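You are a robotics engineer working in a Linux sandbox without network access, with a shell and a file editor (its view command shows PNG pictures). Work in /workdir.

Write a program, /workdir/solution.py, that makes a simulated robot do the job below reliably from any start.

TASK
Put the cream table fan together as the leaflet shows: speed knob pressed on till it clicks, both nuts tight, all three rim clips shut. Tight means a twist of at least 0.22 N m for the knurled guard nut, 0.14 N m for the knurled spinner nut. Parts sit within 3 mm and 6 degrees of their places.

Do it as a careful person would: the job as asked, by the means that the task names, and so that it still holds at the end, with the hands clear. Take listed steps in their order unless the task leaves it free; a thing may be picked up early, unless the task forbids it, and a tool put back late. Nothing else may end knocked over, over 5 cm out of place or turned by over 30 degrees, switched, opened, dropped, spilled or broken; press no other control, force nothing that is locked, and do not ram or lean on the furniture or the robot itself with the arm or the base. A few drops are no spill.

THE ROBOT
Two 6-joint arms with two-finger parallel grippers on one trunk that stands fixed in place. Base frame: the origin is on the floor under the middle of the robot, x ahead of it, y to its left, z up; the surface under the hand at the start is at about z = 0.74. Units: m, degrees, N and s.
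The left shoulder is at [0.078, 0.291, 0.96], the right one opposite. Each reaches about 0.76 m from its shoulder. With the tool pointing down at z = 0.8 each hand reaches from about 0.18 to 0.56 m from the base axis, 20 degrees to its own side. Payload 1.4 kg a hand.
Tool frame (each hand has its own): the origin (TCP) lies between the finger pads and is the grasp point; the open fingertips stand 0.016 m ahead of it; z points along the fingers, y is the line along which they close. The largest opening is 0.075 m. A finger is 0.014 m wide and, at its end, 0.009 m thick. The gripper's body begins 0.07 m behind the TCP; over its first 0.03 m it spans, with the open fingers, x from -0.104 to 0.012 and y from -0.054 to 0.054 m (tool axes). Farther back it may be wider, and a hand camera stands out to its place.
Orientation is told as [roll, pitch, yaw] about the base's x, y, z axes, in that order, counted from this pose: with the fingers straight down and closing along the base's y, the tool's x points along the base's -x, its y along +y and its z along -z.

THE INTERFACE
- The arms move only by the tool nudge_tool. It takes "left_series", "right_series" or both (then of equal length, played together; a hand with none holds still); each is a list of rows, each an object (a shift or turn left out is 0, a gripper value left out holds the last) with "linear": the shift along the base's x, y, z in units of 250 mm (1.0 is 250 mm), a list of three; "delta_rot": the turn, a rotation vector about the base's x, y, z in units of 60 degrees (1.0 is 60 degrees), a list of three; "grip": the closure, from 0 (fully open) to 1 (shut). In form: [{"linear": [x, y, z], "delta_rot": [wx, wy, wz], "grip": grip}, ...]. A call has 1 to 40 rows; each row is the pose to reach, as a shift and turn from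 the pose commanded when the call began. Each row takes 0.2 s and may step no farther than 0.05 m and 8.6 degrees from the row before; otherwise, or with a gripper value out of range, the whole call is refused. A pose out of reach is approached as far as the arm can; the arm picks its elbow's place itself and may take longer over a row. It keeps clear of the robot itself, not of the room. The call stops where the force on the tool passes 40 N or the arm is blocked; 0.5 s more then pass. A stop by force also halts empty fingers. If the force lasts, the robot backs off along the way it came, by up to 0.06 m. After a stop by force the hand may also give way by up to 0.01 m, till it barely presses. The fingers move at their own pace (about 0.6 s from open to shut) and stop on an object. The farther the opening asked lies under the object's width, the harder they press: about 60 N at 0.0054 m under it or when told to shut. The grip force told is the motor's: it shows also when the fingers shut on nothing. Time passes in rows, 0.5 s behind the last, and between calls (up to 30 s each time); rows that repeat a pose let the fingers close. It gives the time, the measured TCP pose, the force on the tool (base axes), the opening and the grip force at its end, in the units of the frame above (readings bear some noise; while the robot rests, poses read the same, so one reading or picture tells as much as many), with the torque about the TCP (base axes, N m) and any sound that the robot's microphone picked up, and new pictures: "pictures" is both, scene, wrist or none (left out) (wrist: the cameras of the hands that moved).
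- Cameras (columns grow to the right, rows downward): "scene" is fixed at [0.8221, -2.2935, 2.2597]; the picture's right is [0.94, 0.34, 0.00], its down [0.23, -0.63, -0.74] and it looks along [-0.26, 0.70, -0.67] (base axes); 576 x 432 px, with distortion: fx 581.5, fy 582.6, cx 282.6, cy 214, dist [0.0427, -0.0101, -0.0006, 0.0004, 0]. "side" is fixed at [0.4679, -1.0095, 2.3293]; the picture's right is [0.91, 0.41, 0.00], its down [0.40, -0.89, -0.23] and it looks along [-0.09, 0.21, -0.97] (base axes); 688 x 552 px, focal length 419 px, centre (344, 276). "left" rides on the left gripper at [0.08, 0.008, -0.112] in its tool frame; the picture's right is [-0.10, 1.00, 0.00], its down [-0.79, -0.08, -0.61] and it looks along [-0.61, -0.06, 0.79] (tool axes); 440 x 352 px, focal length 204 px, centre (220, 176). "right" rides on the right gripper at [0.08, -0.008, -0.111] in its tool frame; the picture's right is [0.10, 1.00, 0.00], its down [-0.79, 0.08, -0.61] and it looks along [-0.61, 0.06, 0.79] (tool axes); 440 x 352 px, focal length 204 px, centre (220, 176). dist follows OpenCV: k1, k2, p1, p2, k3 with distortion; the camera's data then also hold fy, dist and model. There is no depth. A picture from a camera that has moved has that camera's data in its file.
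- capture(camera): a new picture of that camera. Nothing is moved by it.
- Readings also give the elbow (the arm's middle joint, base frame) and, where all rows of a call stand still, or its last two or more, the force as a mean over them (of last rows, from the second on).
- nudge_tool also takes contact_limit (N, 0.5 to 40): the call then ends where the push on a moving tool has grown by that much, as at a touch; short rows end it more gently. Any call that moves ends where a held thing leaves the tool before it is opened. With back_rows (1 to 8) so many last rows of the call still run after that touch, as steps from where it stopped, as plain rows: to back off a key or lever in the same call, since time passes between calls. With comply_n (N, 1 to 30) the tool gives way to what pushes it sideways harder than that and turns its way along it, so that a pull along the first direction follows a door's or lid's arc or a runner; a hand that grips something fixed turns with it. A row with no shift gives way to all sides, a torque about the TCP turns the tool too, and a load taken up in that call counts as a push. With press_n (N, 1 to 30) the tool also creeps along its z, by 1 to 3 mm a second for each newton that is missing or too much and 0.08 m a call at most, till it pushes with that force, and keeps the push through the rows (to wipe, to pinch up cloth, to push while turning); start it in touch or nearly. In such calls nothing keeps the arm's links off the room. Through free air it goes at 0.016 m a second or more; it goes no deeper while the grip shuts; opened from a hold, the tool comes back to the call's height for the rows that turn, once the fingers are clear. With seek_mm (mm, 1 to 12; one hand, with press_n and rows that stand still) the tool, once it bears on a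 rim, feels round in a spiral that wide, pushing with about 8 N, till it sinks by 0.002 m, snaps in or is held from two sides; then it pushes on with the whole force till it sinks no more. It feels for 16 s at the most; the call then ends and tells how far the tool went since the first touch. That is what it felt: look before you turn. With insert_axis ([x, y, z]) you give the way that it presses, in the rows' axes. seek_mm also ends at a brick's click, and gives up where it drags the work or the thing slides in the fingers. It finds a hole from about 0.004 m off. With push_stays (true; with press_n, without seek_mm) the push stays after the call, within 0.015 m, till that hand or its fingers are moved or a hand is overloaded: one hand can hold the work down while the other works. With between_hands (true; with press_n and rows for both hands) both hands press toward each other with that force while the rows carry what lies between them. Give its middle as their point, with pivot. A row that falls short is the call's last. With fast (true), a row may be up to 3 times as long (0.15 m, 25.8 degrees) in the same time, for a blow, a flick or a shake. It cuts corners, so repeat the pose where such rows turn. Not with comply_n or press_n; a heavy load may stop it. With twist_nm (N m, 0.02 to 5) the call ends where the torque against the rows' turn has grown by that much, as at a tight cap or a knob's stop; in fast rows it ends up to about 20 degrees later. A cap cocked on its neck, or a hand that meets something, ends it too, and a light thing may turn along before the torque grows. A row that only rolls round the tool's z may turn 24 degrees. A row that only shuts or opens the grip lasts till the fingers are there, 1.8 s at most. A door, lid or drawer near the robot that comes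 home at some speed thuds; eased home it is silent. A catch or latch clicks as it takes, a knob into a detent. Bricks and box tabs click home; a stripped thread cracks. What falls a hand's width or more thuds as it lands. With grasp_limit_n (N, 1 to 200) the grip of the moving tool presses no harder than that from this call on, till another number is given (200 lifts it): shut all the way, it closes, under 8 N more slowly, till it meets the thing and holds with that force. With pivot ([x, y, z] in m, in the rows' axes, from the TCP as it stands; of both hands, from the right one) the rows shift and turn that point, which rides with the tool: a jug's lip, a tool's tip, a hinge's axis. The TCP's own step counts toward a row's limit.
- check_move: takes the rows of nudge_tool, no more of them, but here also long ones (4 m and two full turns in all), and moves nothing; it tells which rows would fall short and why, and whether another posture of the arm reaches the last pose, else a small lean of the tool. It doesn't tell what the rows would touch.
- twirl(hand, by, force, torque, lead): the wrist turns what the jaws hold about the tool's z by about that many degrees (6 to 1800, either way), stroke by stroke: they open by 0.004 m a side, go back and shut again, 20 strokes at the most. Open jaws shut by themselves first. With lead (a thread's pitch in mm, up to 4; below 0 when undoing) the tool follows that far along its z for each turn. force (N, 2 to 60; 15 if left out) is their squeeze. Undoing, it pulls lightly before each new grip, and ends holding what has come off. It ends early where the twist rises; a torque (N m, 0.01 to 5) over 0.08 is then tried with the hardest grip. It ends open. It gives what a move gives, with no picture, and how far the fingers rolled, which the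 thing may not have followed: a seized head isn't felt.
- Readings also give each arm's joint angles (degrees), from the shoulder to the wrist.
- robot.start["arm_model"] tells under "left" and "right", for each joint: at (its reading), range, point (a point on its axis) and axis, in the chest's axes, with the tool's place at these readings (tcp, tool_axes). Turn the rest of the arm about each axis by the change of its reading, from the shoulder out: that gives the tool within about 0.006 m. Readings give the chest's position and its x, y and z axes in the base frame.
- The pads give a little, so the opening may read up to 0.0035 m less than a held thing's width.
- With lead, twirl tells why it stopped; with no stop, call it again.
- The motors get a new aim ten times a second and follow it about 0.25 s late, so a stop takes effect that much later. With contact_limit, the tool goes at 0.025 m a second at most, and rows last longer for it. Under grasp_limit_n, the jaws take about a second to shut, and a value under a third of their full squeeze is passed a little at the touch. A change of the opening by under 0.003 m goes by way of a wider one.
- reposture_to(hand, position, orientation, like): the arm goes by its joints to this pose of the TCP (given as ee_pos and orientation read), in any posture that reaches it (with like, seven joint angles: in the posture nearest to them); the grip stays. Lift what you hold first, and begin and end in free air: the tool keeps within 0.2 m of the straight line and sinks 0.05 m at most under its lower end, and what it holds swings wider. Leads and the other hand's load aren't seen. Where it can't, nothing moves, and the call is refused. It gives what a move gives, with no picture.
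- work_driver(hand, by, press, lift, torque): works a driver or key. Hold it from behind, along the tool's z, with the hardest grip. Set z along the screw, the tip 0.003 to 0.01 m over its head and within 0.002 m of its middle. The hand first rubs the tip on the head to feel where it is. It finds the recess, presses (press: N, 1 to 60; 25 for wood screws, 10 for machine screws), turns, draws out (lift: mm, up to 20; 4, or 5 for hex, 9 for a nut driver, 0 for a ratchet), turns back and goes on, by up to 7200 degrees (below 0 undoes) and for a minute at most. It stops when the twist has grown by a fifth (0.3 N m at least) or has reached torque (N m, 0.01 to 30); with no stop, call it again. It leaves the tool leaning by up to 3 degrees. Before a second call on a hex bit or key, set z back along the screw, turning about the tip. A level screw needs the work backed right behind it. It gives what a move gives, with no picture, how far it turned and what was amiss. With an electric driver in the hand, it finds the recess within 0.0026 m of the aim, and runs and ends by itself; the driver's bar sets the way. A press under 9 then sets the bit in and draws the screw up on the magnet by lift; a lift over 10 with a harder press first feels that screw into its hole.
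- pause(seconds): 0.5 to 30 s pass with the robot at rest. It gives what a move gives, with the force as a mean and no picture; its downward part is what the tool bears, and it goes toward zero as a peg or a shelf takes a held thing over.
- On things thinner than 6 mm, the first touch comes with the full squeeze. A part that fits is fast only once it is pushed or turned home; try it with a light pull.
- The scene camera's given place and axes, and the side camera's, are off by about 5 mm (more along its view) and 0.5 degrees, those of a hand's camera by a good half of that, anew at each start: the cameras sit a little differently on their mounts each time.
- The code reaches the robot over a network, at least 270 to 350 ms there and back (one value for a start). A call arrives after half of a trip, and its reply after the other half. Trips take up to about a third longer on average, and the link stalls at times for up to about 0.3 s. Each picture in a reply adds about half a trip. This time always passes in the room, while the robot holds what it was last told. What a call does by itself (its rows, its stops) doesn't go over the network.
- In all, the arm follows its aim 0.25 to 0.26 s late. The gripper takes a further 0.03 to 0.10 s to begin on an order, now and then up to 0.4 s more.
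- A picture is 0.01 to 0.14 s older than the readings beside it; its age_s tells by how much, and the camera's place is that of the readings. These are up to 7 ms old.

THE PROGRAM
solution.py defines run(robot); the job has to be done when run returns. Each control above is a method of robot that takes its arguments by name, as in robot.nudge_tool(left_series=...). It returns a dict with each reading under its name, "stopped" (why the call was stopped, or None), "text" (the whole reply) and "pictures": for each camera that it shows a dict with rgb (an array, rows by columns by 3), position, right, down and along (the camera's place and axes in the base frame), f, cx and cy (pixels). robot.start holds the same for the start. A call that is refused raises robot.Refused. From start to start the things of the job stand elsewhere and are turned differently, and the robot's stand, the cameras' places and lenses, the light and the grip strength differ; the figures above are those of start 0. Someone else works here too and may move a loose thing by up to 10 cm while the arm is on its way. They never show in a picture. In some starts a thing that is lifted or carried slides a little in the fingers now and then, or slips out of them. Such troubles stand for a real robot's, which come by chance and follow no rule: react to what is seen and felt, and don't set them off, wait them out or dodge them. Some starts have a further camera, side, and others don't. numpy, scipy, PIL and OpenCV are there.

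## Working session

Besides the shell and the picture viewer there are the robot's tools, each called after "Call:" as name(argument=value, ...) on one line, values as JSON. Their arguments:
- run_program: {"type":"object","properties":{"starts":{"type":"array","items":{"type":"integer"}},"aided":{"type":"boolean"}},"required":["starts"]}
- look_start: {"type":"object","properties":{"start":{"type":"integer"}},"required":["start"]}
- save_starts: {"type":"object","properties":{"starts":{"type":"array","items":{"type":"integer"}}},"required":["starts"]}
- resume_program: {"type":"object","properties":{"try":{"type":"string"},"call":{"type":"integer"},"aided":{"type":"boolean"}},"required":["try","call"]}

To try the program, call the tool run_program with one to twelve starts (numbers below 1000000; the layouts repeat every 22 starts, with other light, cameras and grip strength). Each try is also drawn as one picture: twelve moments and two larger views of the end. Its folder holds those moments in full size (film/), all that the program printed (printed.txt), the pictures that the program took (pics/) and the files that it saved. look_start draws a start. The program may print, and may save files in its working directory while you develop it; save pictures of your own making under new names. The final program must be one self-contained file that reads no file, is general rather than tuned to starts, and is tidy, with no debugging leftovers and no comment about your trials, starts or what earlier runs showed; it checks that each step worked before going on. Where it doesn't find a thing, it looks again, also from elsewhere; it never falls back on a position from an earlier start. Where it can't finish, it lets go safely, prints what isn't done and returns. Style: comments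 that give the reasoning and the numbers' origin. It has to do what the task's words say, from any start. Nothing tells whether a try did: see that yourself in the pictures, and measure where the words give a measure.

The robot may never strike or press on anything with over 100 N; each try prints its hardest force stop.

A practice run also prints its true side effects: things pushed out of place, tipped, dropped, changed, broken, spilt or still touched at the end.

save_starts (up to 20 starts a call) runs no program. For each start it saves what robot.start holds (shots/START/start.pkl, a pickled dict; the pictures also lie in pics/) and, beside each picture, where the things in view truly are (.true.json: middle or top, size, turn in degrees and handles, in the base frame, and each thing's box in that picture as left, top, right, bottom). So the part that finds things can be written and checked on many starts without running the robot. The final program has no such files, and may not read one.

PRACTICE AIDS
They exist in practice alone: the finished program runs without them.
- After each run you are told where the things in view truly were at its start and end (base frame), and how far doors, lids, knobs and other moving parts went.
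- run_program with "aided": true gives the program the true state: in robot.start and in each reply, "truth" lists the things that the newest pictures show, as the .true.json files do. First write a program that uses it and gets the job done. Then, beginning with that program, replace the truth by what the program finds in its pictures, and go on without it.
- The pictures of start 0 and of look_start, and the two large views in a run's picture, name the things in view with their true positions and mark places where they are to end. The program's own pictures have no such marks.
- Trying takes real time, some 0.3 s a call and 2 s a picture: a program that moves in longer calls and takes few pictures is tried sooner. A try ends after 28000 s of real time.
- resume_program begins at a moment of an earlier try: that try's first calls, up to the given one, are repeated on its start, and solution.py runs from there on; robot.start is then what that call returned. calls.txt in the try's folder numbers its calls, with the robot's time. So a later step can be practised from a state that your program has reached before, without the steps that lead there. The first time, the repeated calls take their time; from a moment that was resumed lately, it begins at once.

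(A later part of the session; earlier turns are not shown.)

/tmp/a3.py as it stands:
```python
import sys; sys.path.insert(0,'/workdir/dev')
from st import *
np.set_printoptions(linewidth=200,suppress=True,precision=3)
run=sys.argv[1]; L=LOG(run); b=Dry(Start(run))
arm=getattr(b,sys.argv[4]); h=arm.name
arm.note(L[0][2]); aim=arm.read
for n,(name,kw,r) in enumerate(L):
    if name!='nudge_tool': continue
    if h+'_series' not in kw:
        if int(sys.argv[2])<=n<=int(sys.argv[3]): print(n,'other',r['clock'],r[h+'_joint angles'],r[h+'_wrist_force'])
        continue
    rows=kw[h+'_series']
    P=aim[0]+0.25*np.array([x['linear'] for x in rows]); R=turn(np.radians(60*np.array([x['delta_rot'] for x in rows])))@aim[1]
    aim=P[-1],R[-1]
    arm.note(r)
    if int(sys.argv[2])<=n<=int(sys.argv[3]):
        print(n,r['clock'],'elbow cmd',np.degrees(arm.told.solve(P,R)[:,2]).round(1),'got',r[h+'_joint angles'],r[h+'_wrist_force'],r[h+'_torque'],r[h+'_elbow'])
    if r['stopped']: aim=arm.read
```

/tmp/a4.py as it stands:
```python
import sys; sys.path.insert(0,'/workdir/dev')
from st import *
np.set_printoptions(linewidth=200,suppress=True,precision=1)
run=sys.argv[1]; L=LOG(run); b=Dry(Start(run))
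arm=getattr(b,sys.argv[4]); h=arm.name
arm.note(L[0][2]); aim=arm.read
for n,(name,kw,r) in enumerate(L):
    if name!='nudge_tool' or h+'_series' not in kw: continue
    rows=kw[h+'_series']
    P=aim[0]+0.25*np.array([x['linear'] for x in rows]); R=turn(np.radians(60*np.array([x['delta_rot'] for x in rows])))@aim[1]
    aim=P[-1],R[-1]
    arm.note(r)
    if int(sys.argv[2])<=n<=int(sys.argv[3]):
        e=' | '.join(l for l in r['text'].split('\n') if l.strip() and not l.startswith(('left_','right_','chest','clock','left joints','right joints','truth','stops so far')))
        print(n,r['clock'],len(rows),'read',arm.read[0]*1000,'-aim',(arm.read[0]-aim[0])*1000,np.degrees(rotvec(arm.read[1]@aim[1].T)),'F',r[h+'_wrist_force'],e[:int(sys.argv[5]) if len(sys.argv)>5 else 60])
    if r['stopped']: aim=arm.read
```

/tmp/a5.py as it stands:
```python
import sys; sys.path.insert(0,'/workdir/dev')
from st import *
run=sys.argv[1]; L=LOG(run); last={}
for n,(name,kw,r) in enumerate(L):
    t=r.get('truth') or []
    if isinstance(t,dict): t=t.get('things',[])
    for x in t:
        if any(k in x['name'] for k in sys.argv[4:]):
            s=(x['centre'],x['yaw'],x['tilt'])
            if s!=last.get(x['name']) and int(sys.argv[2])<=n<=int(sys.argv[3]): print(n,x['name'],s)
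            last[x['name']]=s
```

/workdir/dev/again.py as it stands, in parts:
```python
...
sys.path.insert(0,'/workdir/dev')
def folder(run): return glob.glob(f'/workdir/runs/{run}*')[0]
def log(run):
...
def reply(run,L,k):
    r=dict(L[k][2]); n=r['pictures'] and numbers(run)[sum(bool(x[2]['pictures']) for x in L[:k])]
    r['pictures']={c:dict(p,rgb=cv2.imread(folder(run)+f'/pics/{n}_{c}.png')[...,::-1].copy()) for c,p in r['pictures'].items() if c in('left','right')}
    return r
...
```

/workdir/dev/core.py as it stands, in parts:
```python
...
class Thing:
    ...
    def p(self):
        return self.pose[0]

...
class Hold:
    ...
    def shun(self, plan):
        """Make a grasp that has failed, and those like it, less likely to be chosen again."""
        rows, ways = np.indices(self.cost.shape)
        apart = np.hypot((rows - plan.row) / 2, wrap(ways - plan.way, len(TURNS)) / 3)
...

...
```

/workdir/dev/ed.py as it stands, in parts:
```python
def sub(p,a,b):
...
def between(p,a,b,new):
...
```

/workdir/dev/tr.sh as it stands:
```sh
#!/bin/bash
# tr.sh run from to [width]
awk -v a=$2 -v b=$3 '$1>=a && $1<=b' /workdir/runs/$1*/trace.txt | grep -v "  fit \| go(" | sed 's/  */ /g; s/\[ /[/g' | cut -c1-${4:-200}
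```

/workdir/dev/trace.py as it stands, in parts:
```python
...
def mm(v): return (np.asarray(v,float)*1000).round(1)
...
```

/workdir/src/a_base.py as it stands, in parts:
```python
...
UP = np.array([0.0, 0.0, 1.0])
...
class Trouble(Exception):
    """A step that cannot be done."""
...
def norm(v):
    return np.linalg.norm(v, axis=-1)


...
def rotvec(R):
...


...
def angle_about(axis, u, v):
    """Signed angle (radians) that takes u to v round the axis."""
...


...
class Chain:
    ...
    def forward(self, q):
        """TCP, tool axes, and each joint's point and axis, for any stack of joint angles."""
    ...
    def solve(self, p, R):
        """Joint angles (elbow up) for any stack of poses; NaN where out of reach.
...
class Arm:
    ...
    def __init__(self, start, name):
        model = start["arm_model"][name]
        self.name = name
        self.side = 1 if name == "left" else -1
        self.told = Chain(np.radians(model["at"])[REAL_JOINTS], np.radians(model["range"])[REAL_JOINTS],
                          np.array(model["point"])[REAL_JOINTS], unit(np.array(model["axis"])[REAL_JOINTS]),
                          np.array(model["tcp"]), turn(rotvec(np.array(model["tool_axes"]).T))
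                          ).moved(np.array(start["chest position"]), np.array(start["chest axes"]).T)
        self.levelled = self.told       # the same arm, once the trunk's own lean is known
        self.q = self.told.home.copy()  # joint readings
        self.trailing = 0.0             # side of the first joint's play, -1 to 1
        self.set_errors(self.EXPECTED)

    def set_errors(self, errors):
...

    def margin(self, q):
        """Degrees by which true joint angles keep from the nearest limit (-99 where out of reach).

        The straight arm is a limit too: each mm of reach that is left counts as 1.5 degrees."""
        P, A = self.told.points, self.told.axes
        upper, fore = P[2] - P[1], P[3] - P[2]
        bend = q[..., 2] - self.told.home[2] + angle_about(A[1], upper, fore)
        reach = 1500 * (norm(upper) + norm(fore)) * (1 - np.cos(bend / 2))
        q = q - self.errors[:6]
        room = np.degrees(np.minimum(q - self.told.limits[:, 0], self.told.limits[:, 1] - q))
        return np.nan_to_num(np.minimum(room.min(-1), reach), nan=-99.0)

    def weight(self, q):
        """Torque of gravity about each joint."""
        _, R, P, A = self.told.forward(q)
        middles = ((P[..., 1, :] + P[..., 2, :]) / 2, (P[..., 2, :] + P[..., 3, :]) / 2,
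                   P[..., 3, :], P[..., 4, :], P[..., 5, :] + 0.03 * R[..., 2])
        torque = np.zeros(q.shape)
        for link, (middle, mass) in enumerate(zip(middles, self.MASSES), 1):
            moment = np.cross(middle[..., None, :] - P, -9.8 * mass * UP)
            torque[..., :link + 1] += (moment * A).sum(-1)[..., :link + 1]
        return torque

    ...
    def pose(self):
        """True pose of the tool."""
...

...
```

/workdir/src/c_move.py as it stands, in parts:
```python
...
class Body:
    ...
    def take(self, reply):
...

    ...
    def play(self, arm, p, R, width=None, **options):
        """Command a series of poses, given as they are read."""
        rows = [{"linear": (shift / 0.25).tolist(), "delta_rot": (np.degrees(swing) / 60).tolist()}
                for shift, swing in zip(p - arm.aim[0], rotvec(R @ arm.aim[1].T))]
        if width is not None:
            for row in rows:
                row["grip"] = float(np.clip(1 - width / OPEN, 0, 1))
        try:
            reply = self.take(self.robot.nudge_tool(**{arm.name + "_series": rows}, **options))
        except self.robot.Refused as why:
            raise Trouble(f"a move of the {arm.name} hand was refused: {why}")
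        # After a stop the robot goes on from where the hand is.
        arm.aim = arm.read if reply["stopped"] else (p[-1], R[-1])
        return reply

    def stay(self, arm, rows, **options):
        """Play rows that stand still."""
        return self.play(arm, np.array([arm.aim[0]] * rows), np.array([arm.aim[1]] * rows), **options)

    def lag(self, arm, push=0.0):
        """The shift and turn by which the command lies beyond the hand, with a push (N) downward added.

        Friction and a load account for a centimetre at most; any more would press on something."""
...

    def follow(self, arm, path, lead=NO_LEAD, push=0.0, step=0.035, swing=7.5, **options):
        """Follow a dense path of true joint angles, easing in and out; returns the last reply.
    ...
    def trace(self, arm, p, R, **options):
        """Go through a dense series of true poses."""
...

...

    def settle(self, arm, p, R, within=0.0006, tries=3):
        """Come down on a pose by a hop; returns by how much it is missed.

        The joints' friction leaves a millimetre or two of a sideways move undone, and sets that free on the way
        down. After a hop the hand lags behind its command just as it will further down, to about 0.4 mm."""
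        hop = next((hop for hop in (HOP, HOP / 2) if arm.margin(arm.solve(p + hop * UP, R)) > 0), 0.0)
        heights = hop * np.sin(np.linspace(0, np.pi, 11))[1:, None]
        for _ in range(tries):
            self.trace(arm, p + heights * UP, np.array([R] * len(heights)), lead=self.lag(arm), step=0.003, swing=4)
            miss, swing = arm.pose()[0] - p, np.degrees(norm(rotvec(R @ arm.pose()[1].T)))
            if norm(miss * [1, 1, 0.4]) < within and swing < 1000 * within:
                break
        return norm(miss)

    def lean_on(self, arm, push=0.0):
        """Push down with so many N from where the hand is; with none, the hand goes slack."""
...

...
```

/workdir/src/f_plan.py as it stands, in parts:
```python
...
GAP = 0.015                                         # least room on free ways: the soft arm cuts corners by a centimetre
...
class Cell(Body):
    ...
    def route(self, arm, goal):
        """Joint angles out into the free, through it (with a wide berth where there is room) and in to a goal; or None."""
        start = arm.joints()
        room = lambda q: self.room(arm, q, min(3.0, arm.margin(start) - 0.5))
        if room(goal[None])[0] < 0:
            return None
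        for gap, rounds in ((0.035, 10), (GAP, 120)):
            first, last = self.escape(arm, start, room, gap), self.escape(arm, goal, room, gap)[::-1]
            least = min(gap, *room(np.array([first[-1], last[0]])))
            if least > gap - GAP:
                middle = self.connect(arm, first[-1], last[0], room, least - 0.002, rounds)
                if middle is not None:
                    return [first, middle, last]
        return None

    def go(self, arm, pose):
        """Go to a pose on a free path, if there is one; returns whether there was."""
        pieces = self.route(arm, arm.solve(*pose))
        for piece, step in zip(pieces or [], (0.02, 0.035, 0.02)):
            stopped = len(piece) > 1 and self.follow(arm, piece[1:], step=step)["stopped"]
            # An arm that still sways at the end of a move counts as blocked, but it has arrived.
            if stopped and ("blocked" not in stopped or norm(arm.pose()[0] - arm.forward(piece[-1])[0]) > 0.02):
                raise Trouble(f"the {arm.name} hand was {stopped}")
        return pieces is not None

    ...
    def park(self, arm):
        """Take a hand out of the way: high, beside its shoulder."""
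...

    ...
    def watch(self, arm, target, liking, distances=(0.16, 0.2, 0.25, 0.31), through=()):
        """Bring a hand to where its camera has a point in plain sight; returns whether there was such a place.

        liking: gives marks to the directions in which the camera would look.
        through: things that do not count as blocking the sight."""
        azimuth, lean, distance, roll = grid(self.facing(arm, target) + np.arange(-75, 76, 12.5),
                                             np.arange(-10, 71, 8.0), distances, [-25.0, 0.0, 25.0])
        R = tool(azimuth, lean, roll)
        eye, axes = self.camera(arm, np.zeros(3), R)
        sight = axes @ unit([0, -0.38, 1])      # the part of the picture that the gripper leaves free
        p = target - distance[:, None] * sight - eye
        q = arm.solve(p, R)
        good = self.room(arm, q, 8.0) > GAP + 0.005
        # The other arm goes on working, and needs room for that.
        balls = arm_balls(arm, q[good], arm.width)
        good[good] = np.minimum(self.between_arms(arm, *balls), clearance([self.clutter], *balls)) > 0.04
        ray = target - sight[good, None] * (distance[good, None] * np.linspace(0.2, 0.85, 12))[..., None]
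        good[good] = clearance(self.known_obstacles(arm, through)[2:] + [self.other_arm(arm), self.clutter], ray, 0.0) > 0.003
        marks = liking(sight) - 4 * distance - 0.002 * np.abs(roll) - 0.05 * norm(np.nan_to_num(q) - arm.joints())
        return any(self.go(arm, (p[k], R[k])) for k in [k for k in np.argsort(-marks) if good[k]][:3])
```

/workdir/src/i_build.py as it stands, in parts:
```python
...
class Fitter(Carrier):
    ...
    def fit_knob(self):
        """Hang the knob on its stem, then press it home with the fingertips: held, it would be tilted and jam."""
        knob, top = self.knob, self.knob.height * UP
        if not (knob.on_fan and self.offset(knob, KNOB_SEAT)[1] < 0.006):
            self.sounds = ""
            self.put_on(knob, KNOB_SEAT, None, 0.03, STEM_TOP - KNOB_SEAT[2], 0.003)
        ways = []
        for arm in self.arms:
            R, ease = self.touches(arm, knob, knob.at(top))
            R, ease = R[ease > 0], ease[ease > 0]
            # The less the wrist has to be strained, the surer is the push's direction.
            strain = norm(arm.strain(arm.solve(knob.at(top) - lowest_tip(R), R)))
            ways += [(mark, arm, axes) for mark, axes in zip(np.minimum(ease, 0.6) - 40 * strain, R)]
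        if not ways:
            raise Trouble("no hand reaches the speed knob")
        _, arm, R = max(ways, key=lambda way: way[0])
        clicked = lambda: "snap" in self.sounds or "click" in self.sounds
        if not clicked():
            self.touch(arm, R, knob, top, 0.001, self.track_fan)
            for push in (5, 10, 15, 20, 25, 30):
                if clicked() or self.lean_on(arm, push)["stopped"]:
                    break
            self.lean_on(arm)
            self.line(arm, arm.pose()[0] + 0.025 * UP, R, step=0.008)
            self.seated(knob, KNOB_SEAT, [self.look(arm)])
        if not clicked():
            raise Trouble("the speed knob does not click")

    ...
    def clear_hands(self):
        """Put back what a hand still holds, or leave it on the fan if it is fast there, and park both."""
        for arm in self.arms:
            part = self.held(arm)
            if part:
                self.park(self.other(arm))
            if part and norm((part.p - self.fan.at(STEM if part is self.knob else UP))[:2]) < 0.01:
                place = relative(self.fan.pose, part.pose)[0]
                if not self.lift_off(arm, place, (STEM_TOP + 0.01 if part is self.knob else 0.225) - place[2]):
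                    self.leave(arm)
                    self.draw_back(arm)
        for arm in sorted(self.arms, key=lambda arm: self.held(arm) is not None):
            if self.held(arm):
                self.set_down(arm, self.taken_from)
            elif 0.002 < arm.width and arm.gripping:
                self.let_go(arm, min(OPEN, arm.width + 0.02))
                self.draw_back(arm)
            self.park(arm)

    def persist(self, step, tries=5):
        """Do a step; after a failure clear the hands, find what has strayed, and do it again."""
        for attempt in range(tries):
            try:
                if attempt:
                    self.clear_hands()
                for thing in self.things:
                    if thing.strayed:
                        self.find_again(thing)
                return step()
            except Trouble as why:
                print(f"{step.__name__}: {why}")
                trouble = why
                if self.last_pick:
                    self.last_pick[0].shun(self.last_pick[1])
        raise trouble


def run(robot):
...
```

```bash
cd /workdir; export OMP_NUM_THREADS=1 OPENBLAS_NUM_THREADS=1; sed -i "s|def folder(run): return glob.glob(f'/workdir/runs/{run}\*')\[0\]|def folder(run): return sorted(glob.glob(f'/workdir/runs/{run}*'),key=len)[0]|" dev/again.py; sed -i 's|/workdir/runs/$1\*/trace.txt|/workdir/runs/$1/trace.txt|' dev/tr.sh; cp /tmp/a3.py dev/elbow.py; cp /tmp/a4.py dev/lag.py; cp /tmp/a5.py dev/truth.py; python3 dev/truth.py 034_start1 290 330 propeller; python3 dev/lag.py 034_start31 147 156 right; python3 dev/elbow.py 034_start31 147 156 right | cut -c1-250; python3 dev/truth.py 034_start31 0 160 "guard nut"
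```

```text
311 blue propeller ([0.672, -0.012, 0.757], 39.0, 12)
312 blue propeller ([0.672, -0.013, 0.757], 39.0, 12)
313 blue propeller ([0.64, -0.047, 0.757], 39.0, 12)
314 blue propeller ([0.641, -0.046, 0.756], 40.0, 9)
315 blue propeller ([0.643, -0.045, 0.753], 41.0, 0)
147 329.0 21 read [468.9 140.6 810. ] -aim [-2.   0.2  3.2] [-0.   0.1 -0.2] F [-1.4, -0.6, 0.4] 
148 330.4 3 read [467.9 135.4 798.1] -aim [-2.2 -0.1 -3. ] [-0.5  0.4 -0. ] F [0.4, 0.2, -0.6] 
150 333.1 7 read [470.3 135.6 770.8] -aim [-1.6  0.7  2. ] [-0.2 -0.1  0.1] F [-4.1, -4.5, 0.1] 
152 336.9 13 read [474.  136.  763.6] -aim [0.1 1.  5.2] [0.  0.  0.1] F [-2.2, -0.3, 0.5] 
153 339.9 11 read [472.5 135.2 758.5] -aim [0.3 0.6 3.3] [ 0.3 -0.   0.1] F [-0.3, -0.8, 0.7] 
154 343.3 13 read [473.1 137.8 764.9] -aim [1.6 2.3 7.8] [ 0.4 -0.2  0.1] F [0.8, 0.1, 0.1] 
156 346.1 5 read [471.5 136.7 800.1] -aim [-1.9 -1.  -4.9] [-0.3  0.4  0.1] F [0.0, -0.6, -0.7] 
147 329.0 elbow cmd [115.1 111.1 107.1 103.1  99.   95.   90.9  86.9  82.8  78.8  74.7  71.   67.4  63.7  60.1  56.4  52.7  49.   45.3  43.4  43.4] got [44.0, 66.5, 0.0, 44.3, 38.0, 73.3, -20.5] [-1.4, -0.6, 0.4] [0.01, -0.02, 0.02] [0.2493, -0.1178,
148 330.4 elbow cmd [45.4 47.2 47.2] got [43.7, 66.4, 0.0, 46.9, 36.3, 73.2, -21.1] [0.4, 0.2, -0.6] [-0.02, -0.02, 0.0] [0.2497, -0.1172, 1.0665]
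150 333.1 elbow cmd [47.1 47.4 48.  48.4 48.8 49.  49. ] got [43.6, 68.5, 0.0, 49.3, 31.2, 73.2, -21.1] [-4.1, -4.5, 0.1] [-0.01, 0.0, 0.01] [0.2546, -0.1146, 1.0552]
152 336.9 elbow cmd [48.9 48.7 48.4 48.3 48.2 48.  48.1 48.2 48.3 48.5 48.6 48.6 48.6] got [43.2, 69.9, 0.0, 48.2, 30.7, 72.8, -21.1] [-2.2, -0.3, 0.5] [0.01, 0.02, 0.02] [0.2565, -0.1165, 1.0503]
153 339.9 elbow cmd [49.2 49.3 49.2 49.  49.  49.1 49.3 49.4 49.5 49.5 49.5] got [43.3, 69.8, 0.0, 49.6, 29.3, 72.9, -21.1] [-0.3, -0.8, 0.7] [0.05, 0.0, -0.01] [0.2565, -0.1165, 1.0503]
154 343.3 elbow cmd [49.3 48.9 48.5 48.4 48.2 48.1 48.1 48.3 48.4 48.5 48.6 48.7 48.7] got [43.5, 70.0, 0.0, 47.8, 30.9, 73.0, -21.1] [0.8, 0.1, 0.1] [-0.01, 0.03, 0.01] [0.2566, -0.1176, 1.05]
156 346.1 elbow cmd [48.  46.6 45.2 44.3 44.3] got [43.5, 67.3, 0.0, 44.8, 37.2, 73.0, -21.2] [0.0, -0.6, -0.7] [0.03, -0.04, 0.0] [0.2485, -0.1199, 1.0632]
0 knurled guard nut ([0.471, 0.143, 0.747], -168.0, 0)
```

```bash
cd /workdir; export OMP_NUM_THREADS=1 OPENBLAS_NUM_THREADS=1; cp -r src /tmp/src_034; mkdir -p dev/old; cp -r src dev/old/src_034; cat dev/ed.py; cat > /tmp/e1.py <<'E'
import sys; sys.path.insert(0,'dev')
from ed import *
between('a_base.py','    def margin(self, q):','    def weight(self, q):','''    def slack(self, q):
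        """How much farther (m) the wrist would reach with the elbow straight."""
        P, A = self.told.points, self.told.axes
        upper, fore = P[2] - P[1], P[3] - P[2]
        bend = q[..., 2] - self.told.home[2] + angle_about(A[1], upper, fore)
        return np.nan_to_num((norm(upper) + norm(fore)) * (1 - np.cos(bend / 2)), nan=-1.0)

    def margin(self, q):
        """Degrees by which true joint angles keep from the nearest limit (-99 where out of reach).

        The straight arm is a limit too: each mm of slack beyond the reserve counts as 1.5 degrees."""
        read = q - self.errors[:6]
        room = np.degrees(np.minimum(read - self.told.limits[:, 0], self.told.limits[:, 1] - read))
        return np.nan_to_num(np.minimum(room.min(-1), 1500 * (self.slack(q) - self.reserve)), nan=-99.0)

''')
sub('a_base.py','''        self.trailing = 0.0             # side of the first joint's play, -1 to 1
''','''        self.trailing = 0.0             # side of the first joint's play, -1 to 1
        self.reserve = 0.0              # reach that is left unused, once the arm has shaken at a stretch
''')
sub('c_move.py','''        arm.aim = arm.read if reply["stopped"] else (p[-1], R[-1])
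        return reply
''','''        arm.aim = arm.read if reply["stopped"] else (p[-1], R[-1])
        if any(word in (reply["stopped"] or "") for word in ("blocked", "passed its limit")):
            # A soft arm may shake with its elbow under 50 degrees, which leaves 0.05 m of slack.
            if arm.slack(arm.told.solve(p, R)).min() < 0.05:
                arm.reserve = 0.045
            self.take(self.robot.pause(seconds=4))
            arm.aim = arm.read
            raise Trouble(f"the {arm.name} hand was {reply['stopped']}")
        return reply
''')
sub('c_move.py','''        for _ in range(tries):
            self.trace(arm, p + heights * UP, np.array([R] * len(heights)), lead=self.lag(arm), step=0.003, swing=4)
            miss, swing = arm.pose()[0] - p, np.degrees(norm(rotvec(R @ arm.pose()[1].T)))
            if norm(miss * [1, 1, 0.4]) < within and swing < 1000 * within:
                break
        return norm(miss)
''','''        lead, lags = self.lag(arm), []
        for attempt in range(6):
            self.trace(arm, p + heights * UP, np.array([R] * len(heights)), lead=lead, step=0.003, swing=4)
            miss, swing = arm.pose()[0] - p, np.degrees(norm(rotvec(R @ arm.pose()[1].T)))
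            if max(norm(miss * [1, 1, 0.4]), swing / 1000) < (within if attempt < 2 else 0.0015 * attempt - 0.0015):
                break
            # An arm that sticks and slips stops a little differently each time: the mean is the best guess.
            lags.append(self.lag(arm))
            lead = np.mean([lag[0] for lag in lags], 0), lags[-1][1]
        return norm(miss)
''')
sub('c_move.py','def settle(self, arm, p, R, within=0.0006, tries=3):','def settle(self, arm, p, R, within=0.0006):')
sub('f_plan.py','''        room = lambda q: self.room(arm, q, min(3.0, arm.margin(start) - 0.5))
''','''        # The robot's own steering may let a nearly straight elbow lock: the way is no straighter than it has to be.
        margin, slack = min(3.0, arm.margin(start) - 0.5), min(0.025, arm.slack(start), arm.slack(goal)) - 0.003
        room = lambda q: np.where(arm.slack(q) > slack, self.room(arm, q, margin), -1.0)
''')
sub('f_plan.py','''            stopped = len(piece) > 1 and self.follow(arm, piece[1:], step=step)["stopped"]
            # An arm that still sways at the end of a move counts as blocked, but it has arrived.
            if stopped and ("blocked" not in stopped or norm(arm.pose()[0] - arm.forward(piece[-1])[0]) > 0.02):
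''','''            stopped = len(piece) > 1 and self.follow(arm, piece[1:], step=0.02 if arm.reserve else step)["stopped"]
            if stopped:
''')
sub('f_plan.py','''        good = self.room(arm, q, 8.0) > GAP + 0.005
''','''        good = (self.room(arm, q, 8.0) > GAP + 0.005) & (arm.slack(q) > 0.012)
''')
sub('f_plan.py','''        return any(self.go(arm, (p[k], R[k]))''','''        marks += 20 * np.minimum(arm.slack(q), 0.035)
        return any(self.go(arm, (p[k], R[k]))''')
sub('i_build.py','''                if clicked() or self.lean_on(arm, push)["stopped"]:
                    break
''','''                if not clicked():
                    self.lean_on(arm, push)
''')
sub('i_build.py','''            self.park(arm)

    def persist(self, step, tries=5):''','''            self.park(arm)
            # After a stop at speed the robot's aim is not where the hand was read. At rest here it is, to 3 mm.
            if norm(arm.aim[0] - arm.read[0]) > 0.006:
                arm.aim = arm.read

    def persist(self, step, tries=7):''')
sub('i_build.py','''                if self.last_pick:
                    self.last_pick[0].shun(self.last_pick[1])
''','''                if self.last_pick:
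                    self.last_pick[0].shun(self.last_pick[1])
                for arm in self.arms:       # better a shaky reach than none
                    arm.reserve *= 0.5 if attempt > 2 else 1
''')
E
python3 /tmp/e1.py; grep -n "tries" src/*.py; python3 dev/mk.py; cat dev/dry.py | head -70
```

```text
def sub(p,a,b):
    p='/workdir/src/'+p; s=open(p).read(); assert s.count(a)==1,(p,s.count(a),a); open(p,'w').write(s.replace(a,b))
def between(p,a,b,new):
    p='/workdir/src/'+p; s=open(p).read(); assert s.count(a)==1,(p,s.count(a),a); i=s.index(a); j=s.index(b,i+1) if b else len(s); open(p,'w').write(s[:i]+new+s[j:])
src/i_build.py:505:    def persist(self, step, tries=7):
src/i_build.py:507:        for attempt in range(tries):
"the whole job without physics or pictures: tests the planning on the true layouts"
import os,sys,json,glob,pickle,time; sys.path.insert(0,'/workdir/dev')
from core import *
import core
np.set_printoptions(linewidth=200,suppress=True,precision=3)
NAMES={'fan':'cream table fan','speed knob':'speed knob','rear guard':'rear guard','guard nut':'knurled guard nut','propeller':'blue propeller','spinner nut':'knurled spinner nut','front guard':'front guard'}
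def true_pose(T,t):
    x=T[NAMES[t.name]]; c=np.array(x['centre'])
    if t.name=='fan': c=c+0.03*heading(x['yaw']+90)
    return np.r_[c[:2],x['foot_top_z'][0]],spin(x['yaw']+(6 if t.name=='propeller' else 0))
def put(a,pose):
    q=a.solve(*pose); a.q=q-a.bias(q,0); a.aim=a.read=a.told.forward(a.q)[:2]
class Fake:
    Refused=ZeroDivisionError
    def __init__(s,k): s.start=pickle.load(open(f'/workdir/shots/{k}/start.pkl','rb'))
class Dry(Fitter):
    out=''; rows=0; calls=0; pics=0; near=None; turned=0; shut=()
    def play(s,arm,p,R,width=None,**o):
        s.rows+=len(p); s.calls+=1; stop=None
        P=np.r_[[arm.aim[0]],p]; Q=np.r_[[arm.aim[1]],R]
        assert norm(np.diff(P,axis=0)).max()<0.05 and np.degrees(norm(rotvec(Q[1:]@inverse(Q[:-1])))).max()<8.6
        arm.aim=arm.read=(p[-1],R[-1]); arm.q=arm.told.solve(*arm.read)
        if width is not None:
            arm.width=width
            if width==0 and o['grasp_limit_n']!=30:
                t=min(s.things[1:],key=lambda t:t.distance(arm.pose()[0][None])[0]); arm.width=s.holds[t].width
        if 'twist_nm' in o:
            s.turned+=1
            if s.turned%4==0 or o['twist_nm']>0.2: stop='torque'
        for t in s.things:
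            if t.holder: t.pose=compose(t.holder.pose(),t.in_hand)
        return {'stopped':stop,'heard':'snap','text':''}
    def look(s,arm): s.pics+=1; return None
    def confirm(s,*a): pass
    def track_fan(s,*a): pass
    def track_load(s,*a): pass
    def refit(s,t,*a):
        t.strayed=False; return True
    def locate(s,t,*a,**k): t.strayed=False; t.pose=(t.p,spin(t.yaw+s.random.uniform(-10,10))); return True
    def lift_off(s,*a): return False
    def measure_nut(s,arm,nut,place): s.place(nut,(s.fan.at(place),np.eye(3))); return 0
    def seated(s,part,seat,views,proud=0): s.place(part,(s.fan.at(seat),spin(part.yaw))); return True
    def is_shut(s,c,v): return c in s.shut
    def push_clip(s,c,l):
        m,arm,R=max((s.pusher(a,c) for a in s.arms),key=lambda w:w[0]); s.out+=' c%s%.1f'%(arm.name[0],m); super().push_clip(c,l); s.shut=(*s.shut,c)
    def pick(s,part,plan):
        s.out+=' %s:%s%.1f/%d'%(part.name[:3],plan.arm.name[0],plan.mark,s.holds[part].cost[plan.row,0]/.003+.5); super().pick(part,plan)
    def drag(s,d):
        v=d.hubs[-1]-d.hubs[0]; a=np.radians(bearing(v)-s.propeller.yaw-bearing(d.spot))
        s.out+=' DRAG:%s%s%d@%d,dn%d,m%.1f'%(d.arm.name[0],'o'*int(norm(d.spot)>.06),norm(v)*1000,bearing(v),11*np.cos(a)-15*np.sin(a),d.mark); super().drag(d)
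    def follow(s,*a,push=0,**k): return super().follow(*a,**k)
    def lean_on(s,arm,push=0):
        if push>9: s.sounds+='snap'; s.out+=' press:%s%d'%(arm.name[0],np.degrees(np.arccos(-arm.pose()[1][2,2])))
        return super().lean_on(arm,push)
    def track_clips(s,*a): pass
    def set_down(s,*a): s.out+='>'; super().set_down(*a)
    def stroke_ease(s,*a):
        r=super().stroke_ease(*a); s.out+=' s%d'%r[0]; return r
    def watch(s,*a,**k):
        r=super().watch(*a,**k); s.out+='' if r else '-w'; return r
core.fit=lambda *a,**k:Fit(None,0)
def layout(k,shift=(-0.008,0,0)):
    T={}
    for f in glob.glob(f'/workdir/shots/{k}/pics/*.true.json')+glob.glob(f'/workdir/shots/{k+22}/pics/*.true.json'):
        for x in json.load(open(f))['things']: T.setdefault(x['name'],x)
    b=Dry(Fake(k))
    for t in b.things: p,R=true_pose(T,t); t.pose=(p+shift,R)
    for a in b.arms: put(a,(np.array([0.26,0.38*a.side,1.03]),tool(15*a.side,8)))
    f=f'/workdir/dev/state/cl_{k%22}.pkl'
    if os.path.exists(f):
```

```bash
cd /workdir; ls; wc -l src/*.py; ls runs 2>/dev/null | tail -5; ls dev
```

```text
dev
pics
runs
shots
solution.py
src
start0
   325 src/a_base.py
   193 src/b_calib.py
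   199 src/c_move.py
   174 src/d_fit.py
    77 src/d_tint.py
    73 src/d_unknown.py
   168 src/e_shapes.py
   216 src/f_plan.py
   218 src/g_find.py
   344 src/h_carry.py
   543 src/i_build.py
  2530 total
035_start131
036_start131
037_start128
037_start131
037_start31
__pycache__
again.py
cal
cal.py
calposes.pkl
carve.py
clips.py
core.py
core0.py
crop.py
dry.py
dry2.py
ed.py
elbow.py
exp.py
exp_fric.py
fitkin.py
fric.py
harness.py
kin.py
lag.py
lib.py
loc.py
maps.py
meas.py
mk.py
mont.py
offline.py
old
pic.py
precal.py
rect.py
sfm.py
src_028
st.py
state
steps.py
stock.py
sup.py
survey.py
surveys
sv.py
t1.py
t10.py
t2.py
t3.py
t4.py
t5.py
t6.py
t7.py
t8.py
t9.py
top.py
tr.sh
trace.py
tru.py
truth.py
```

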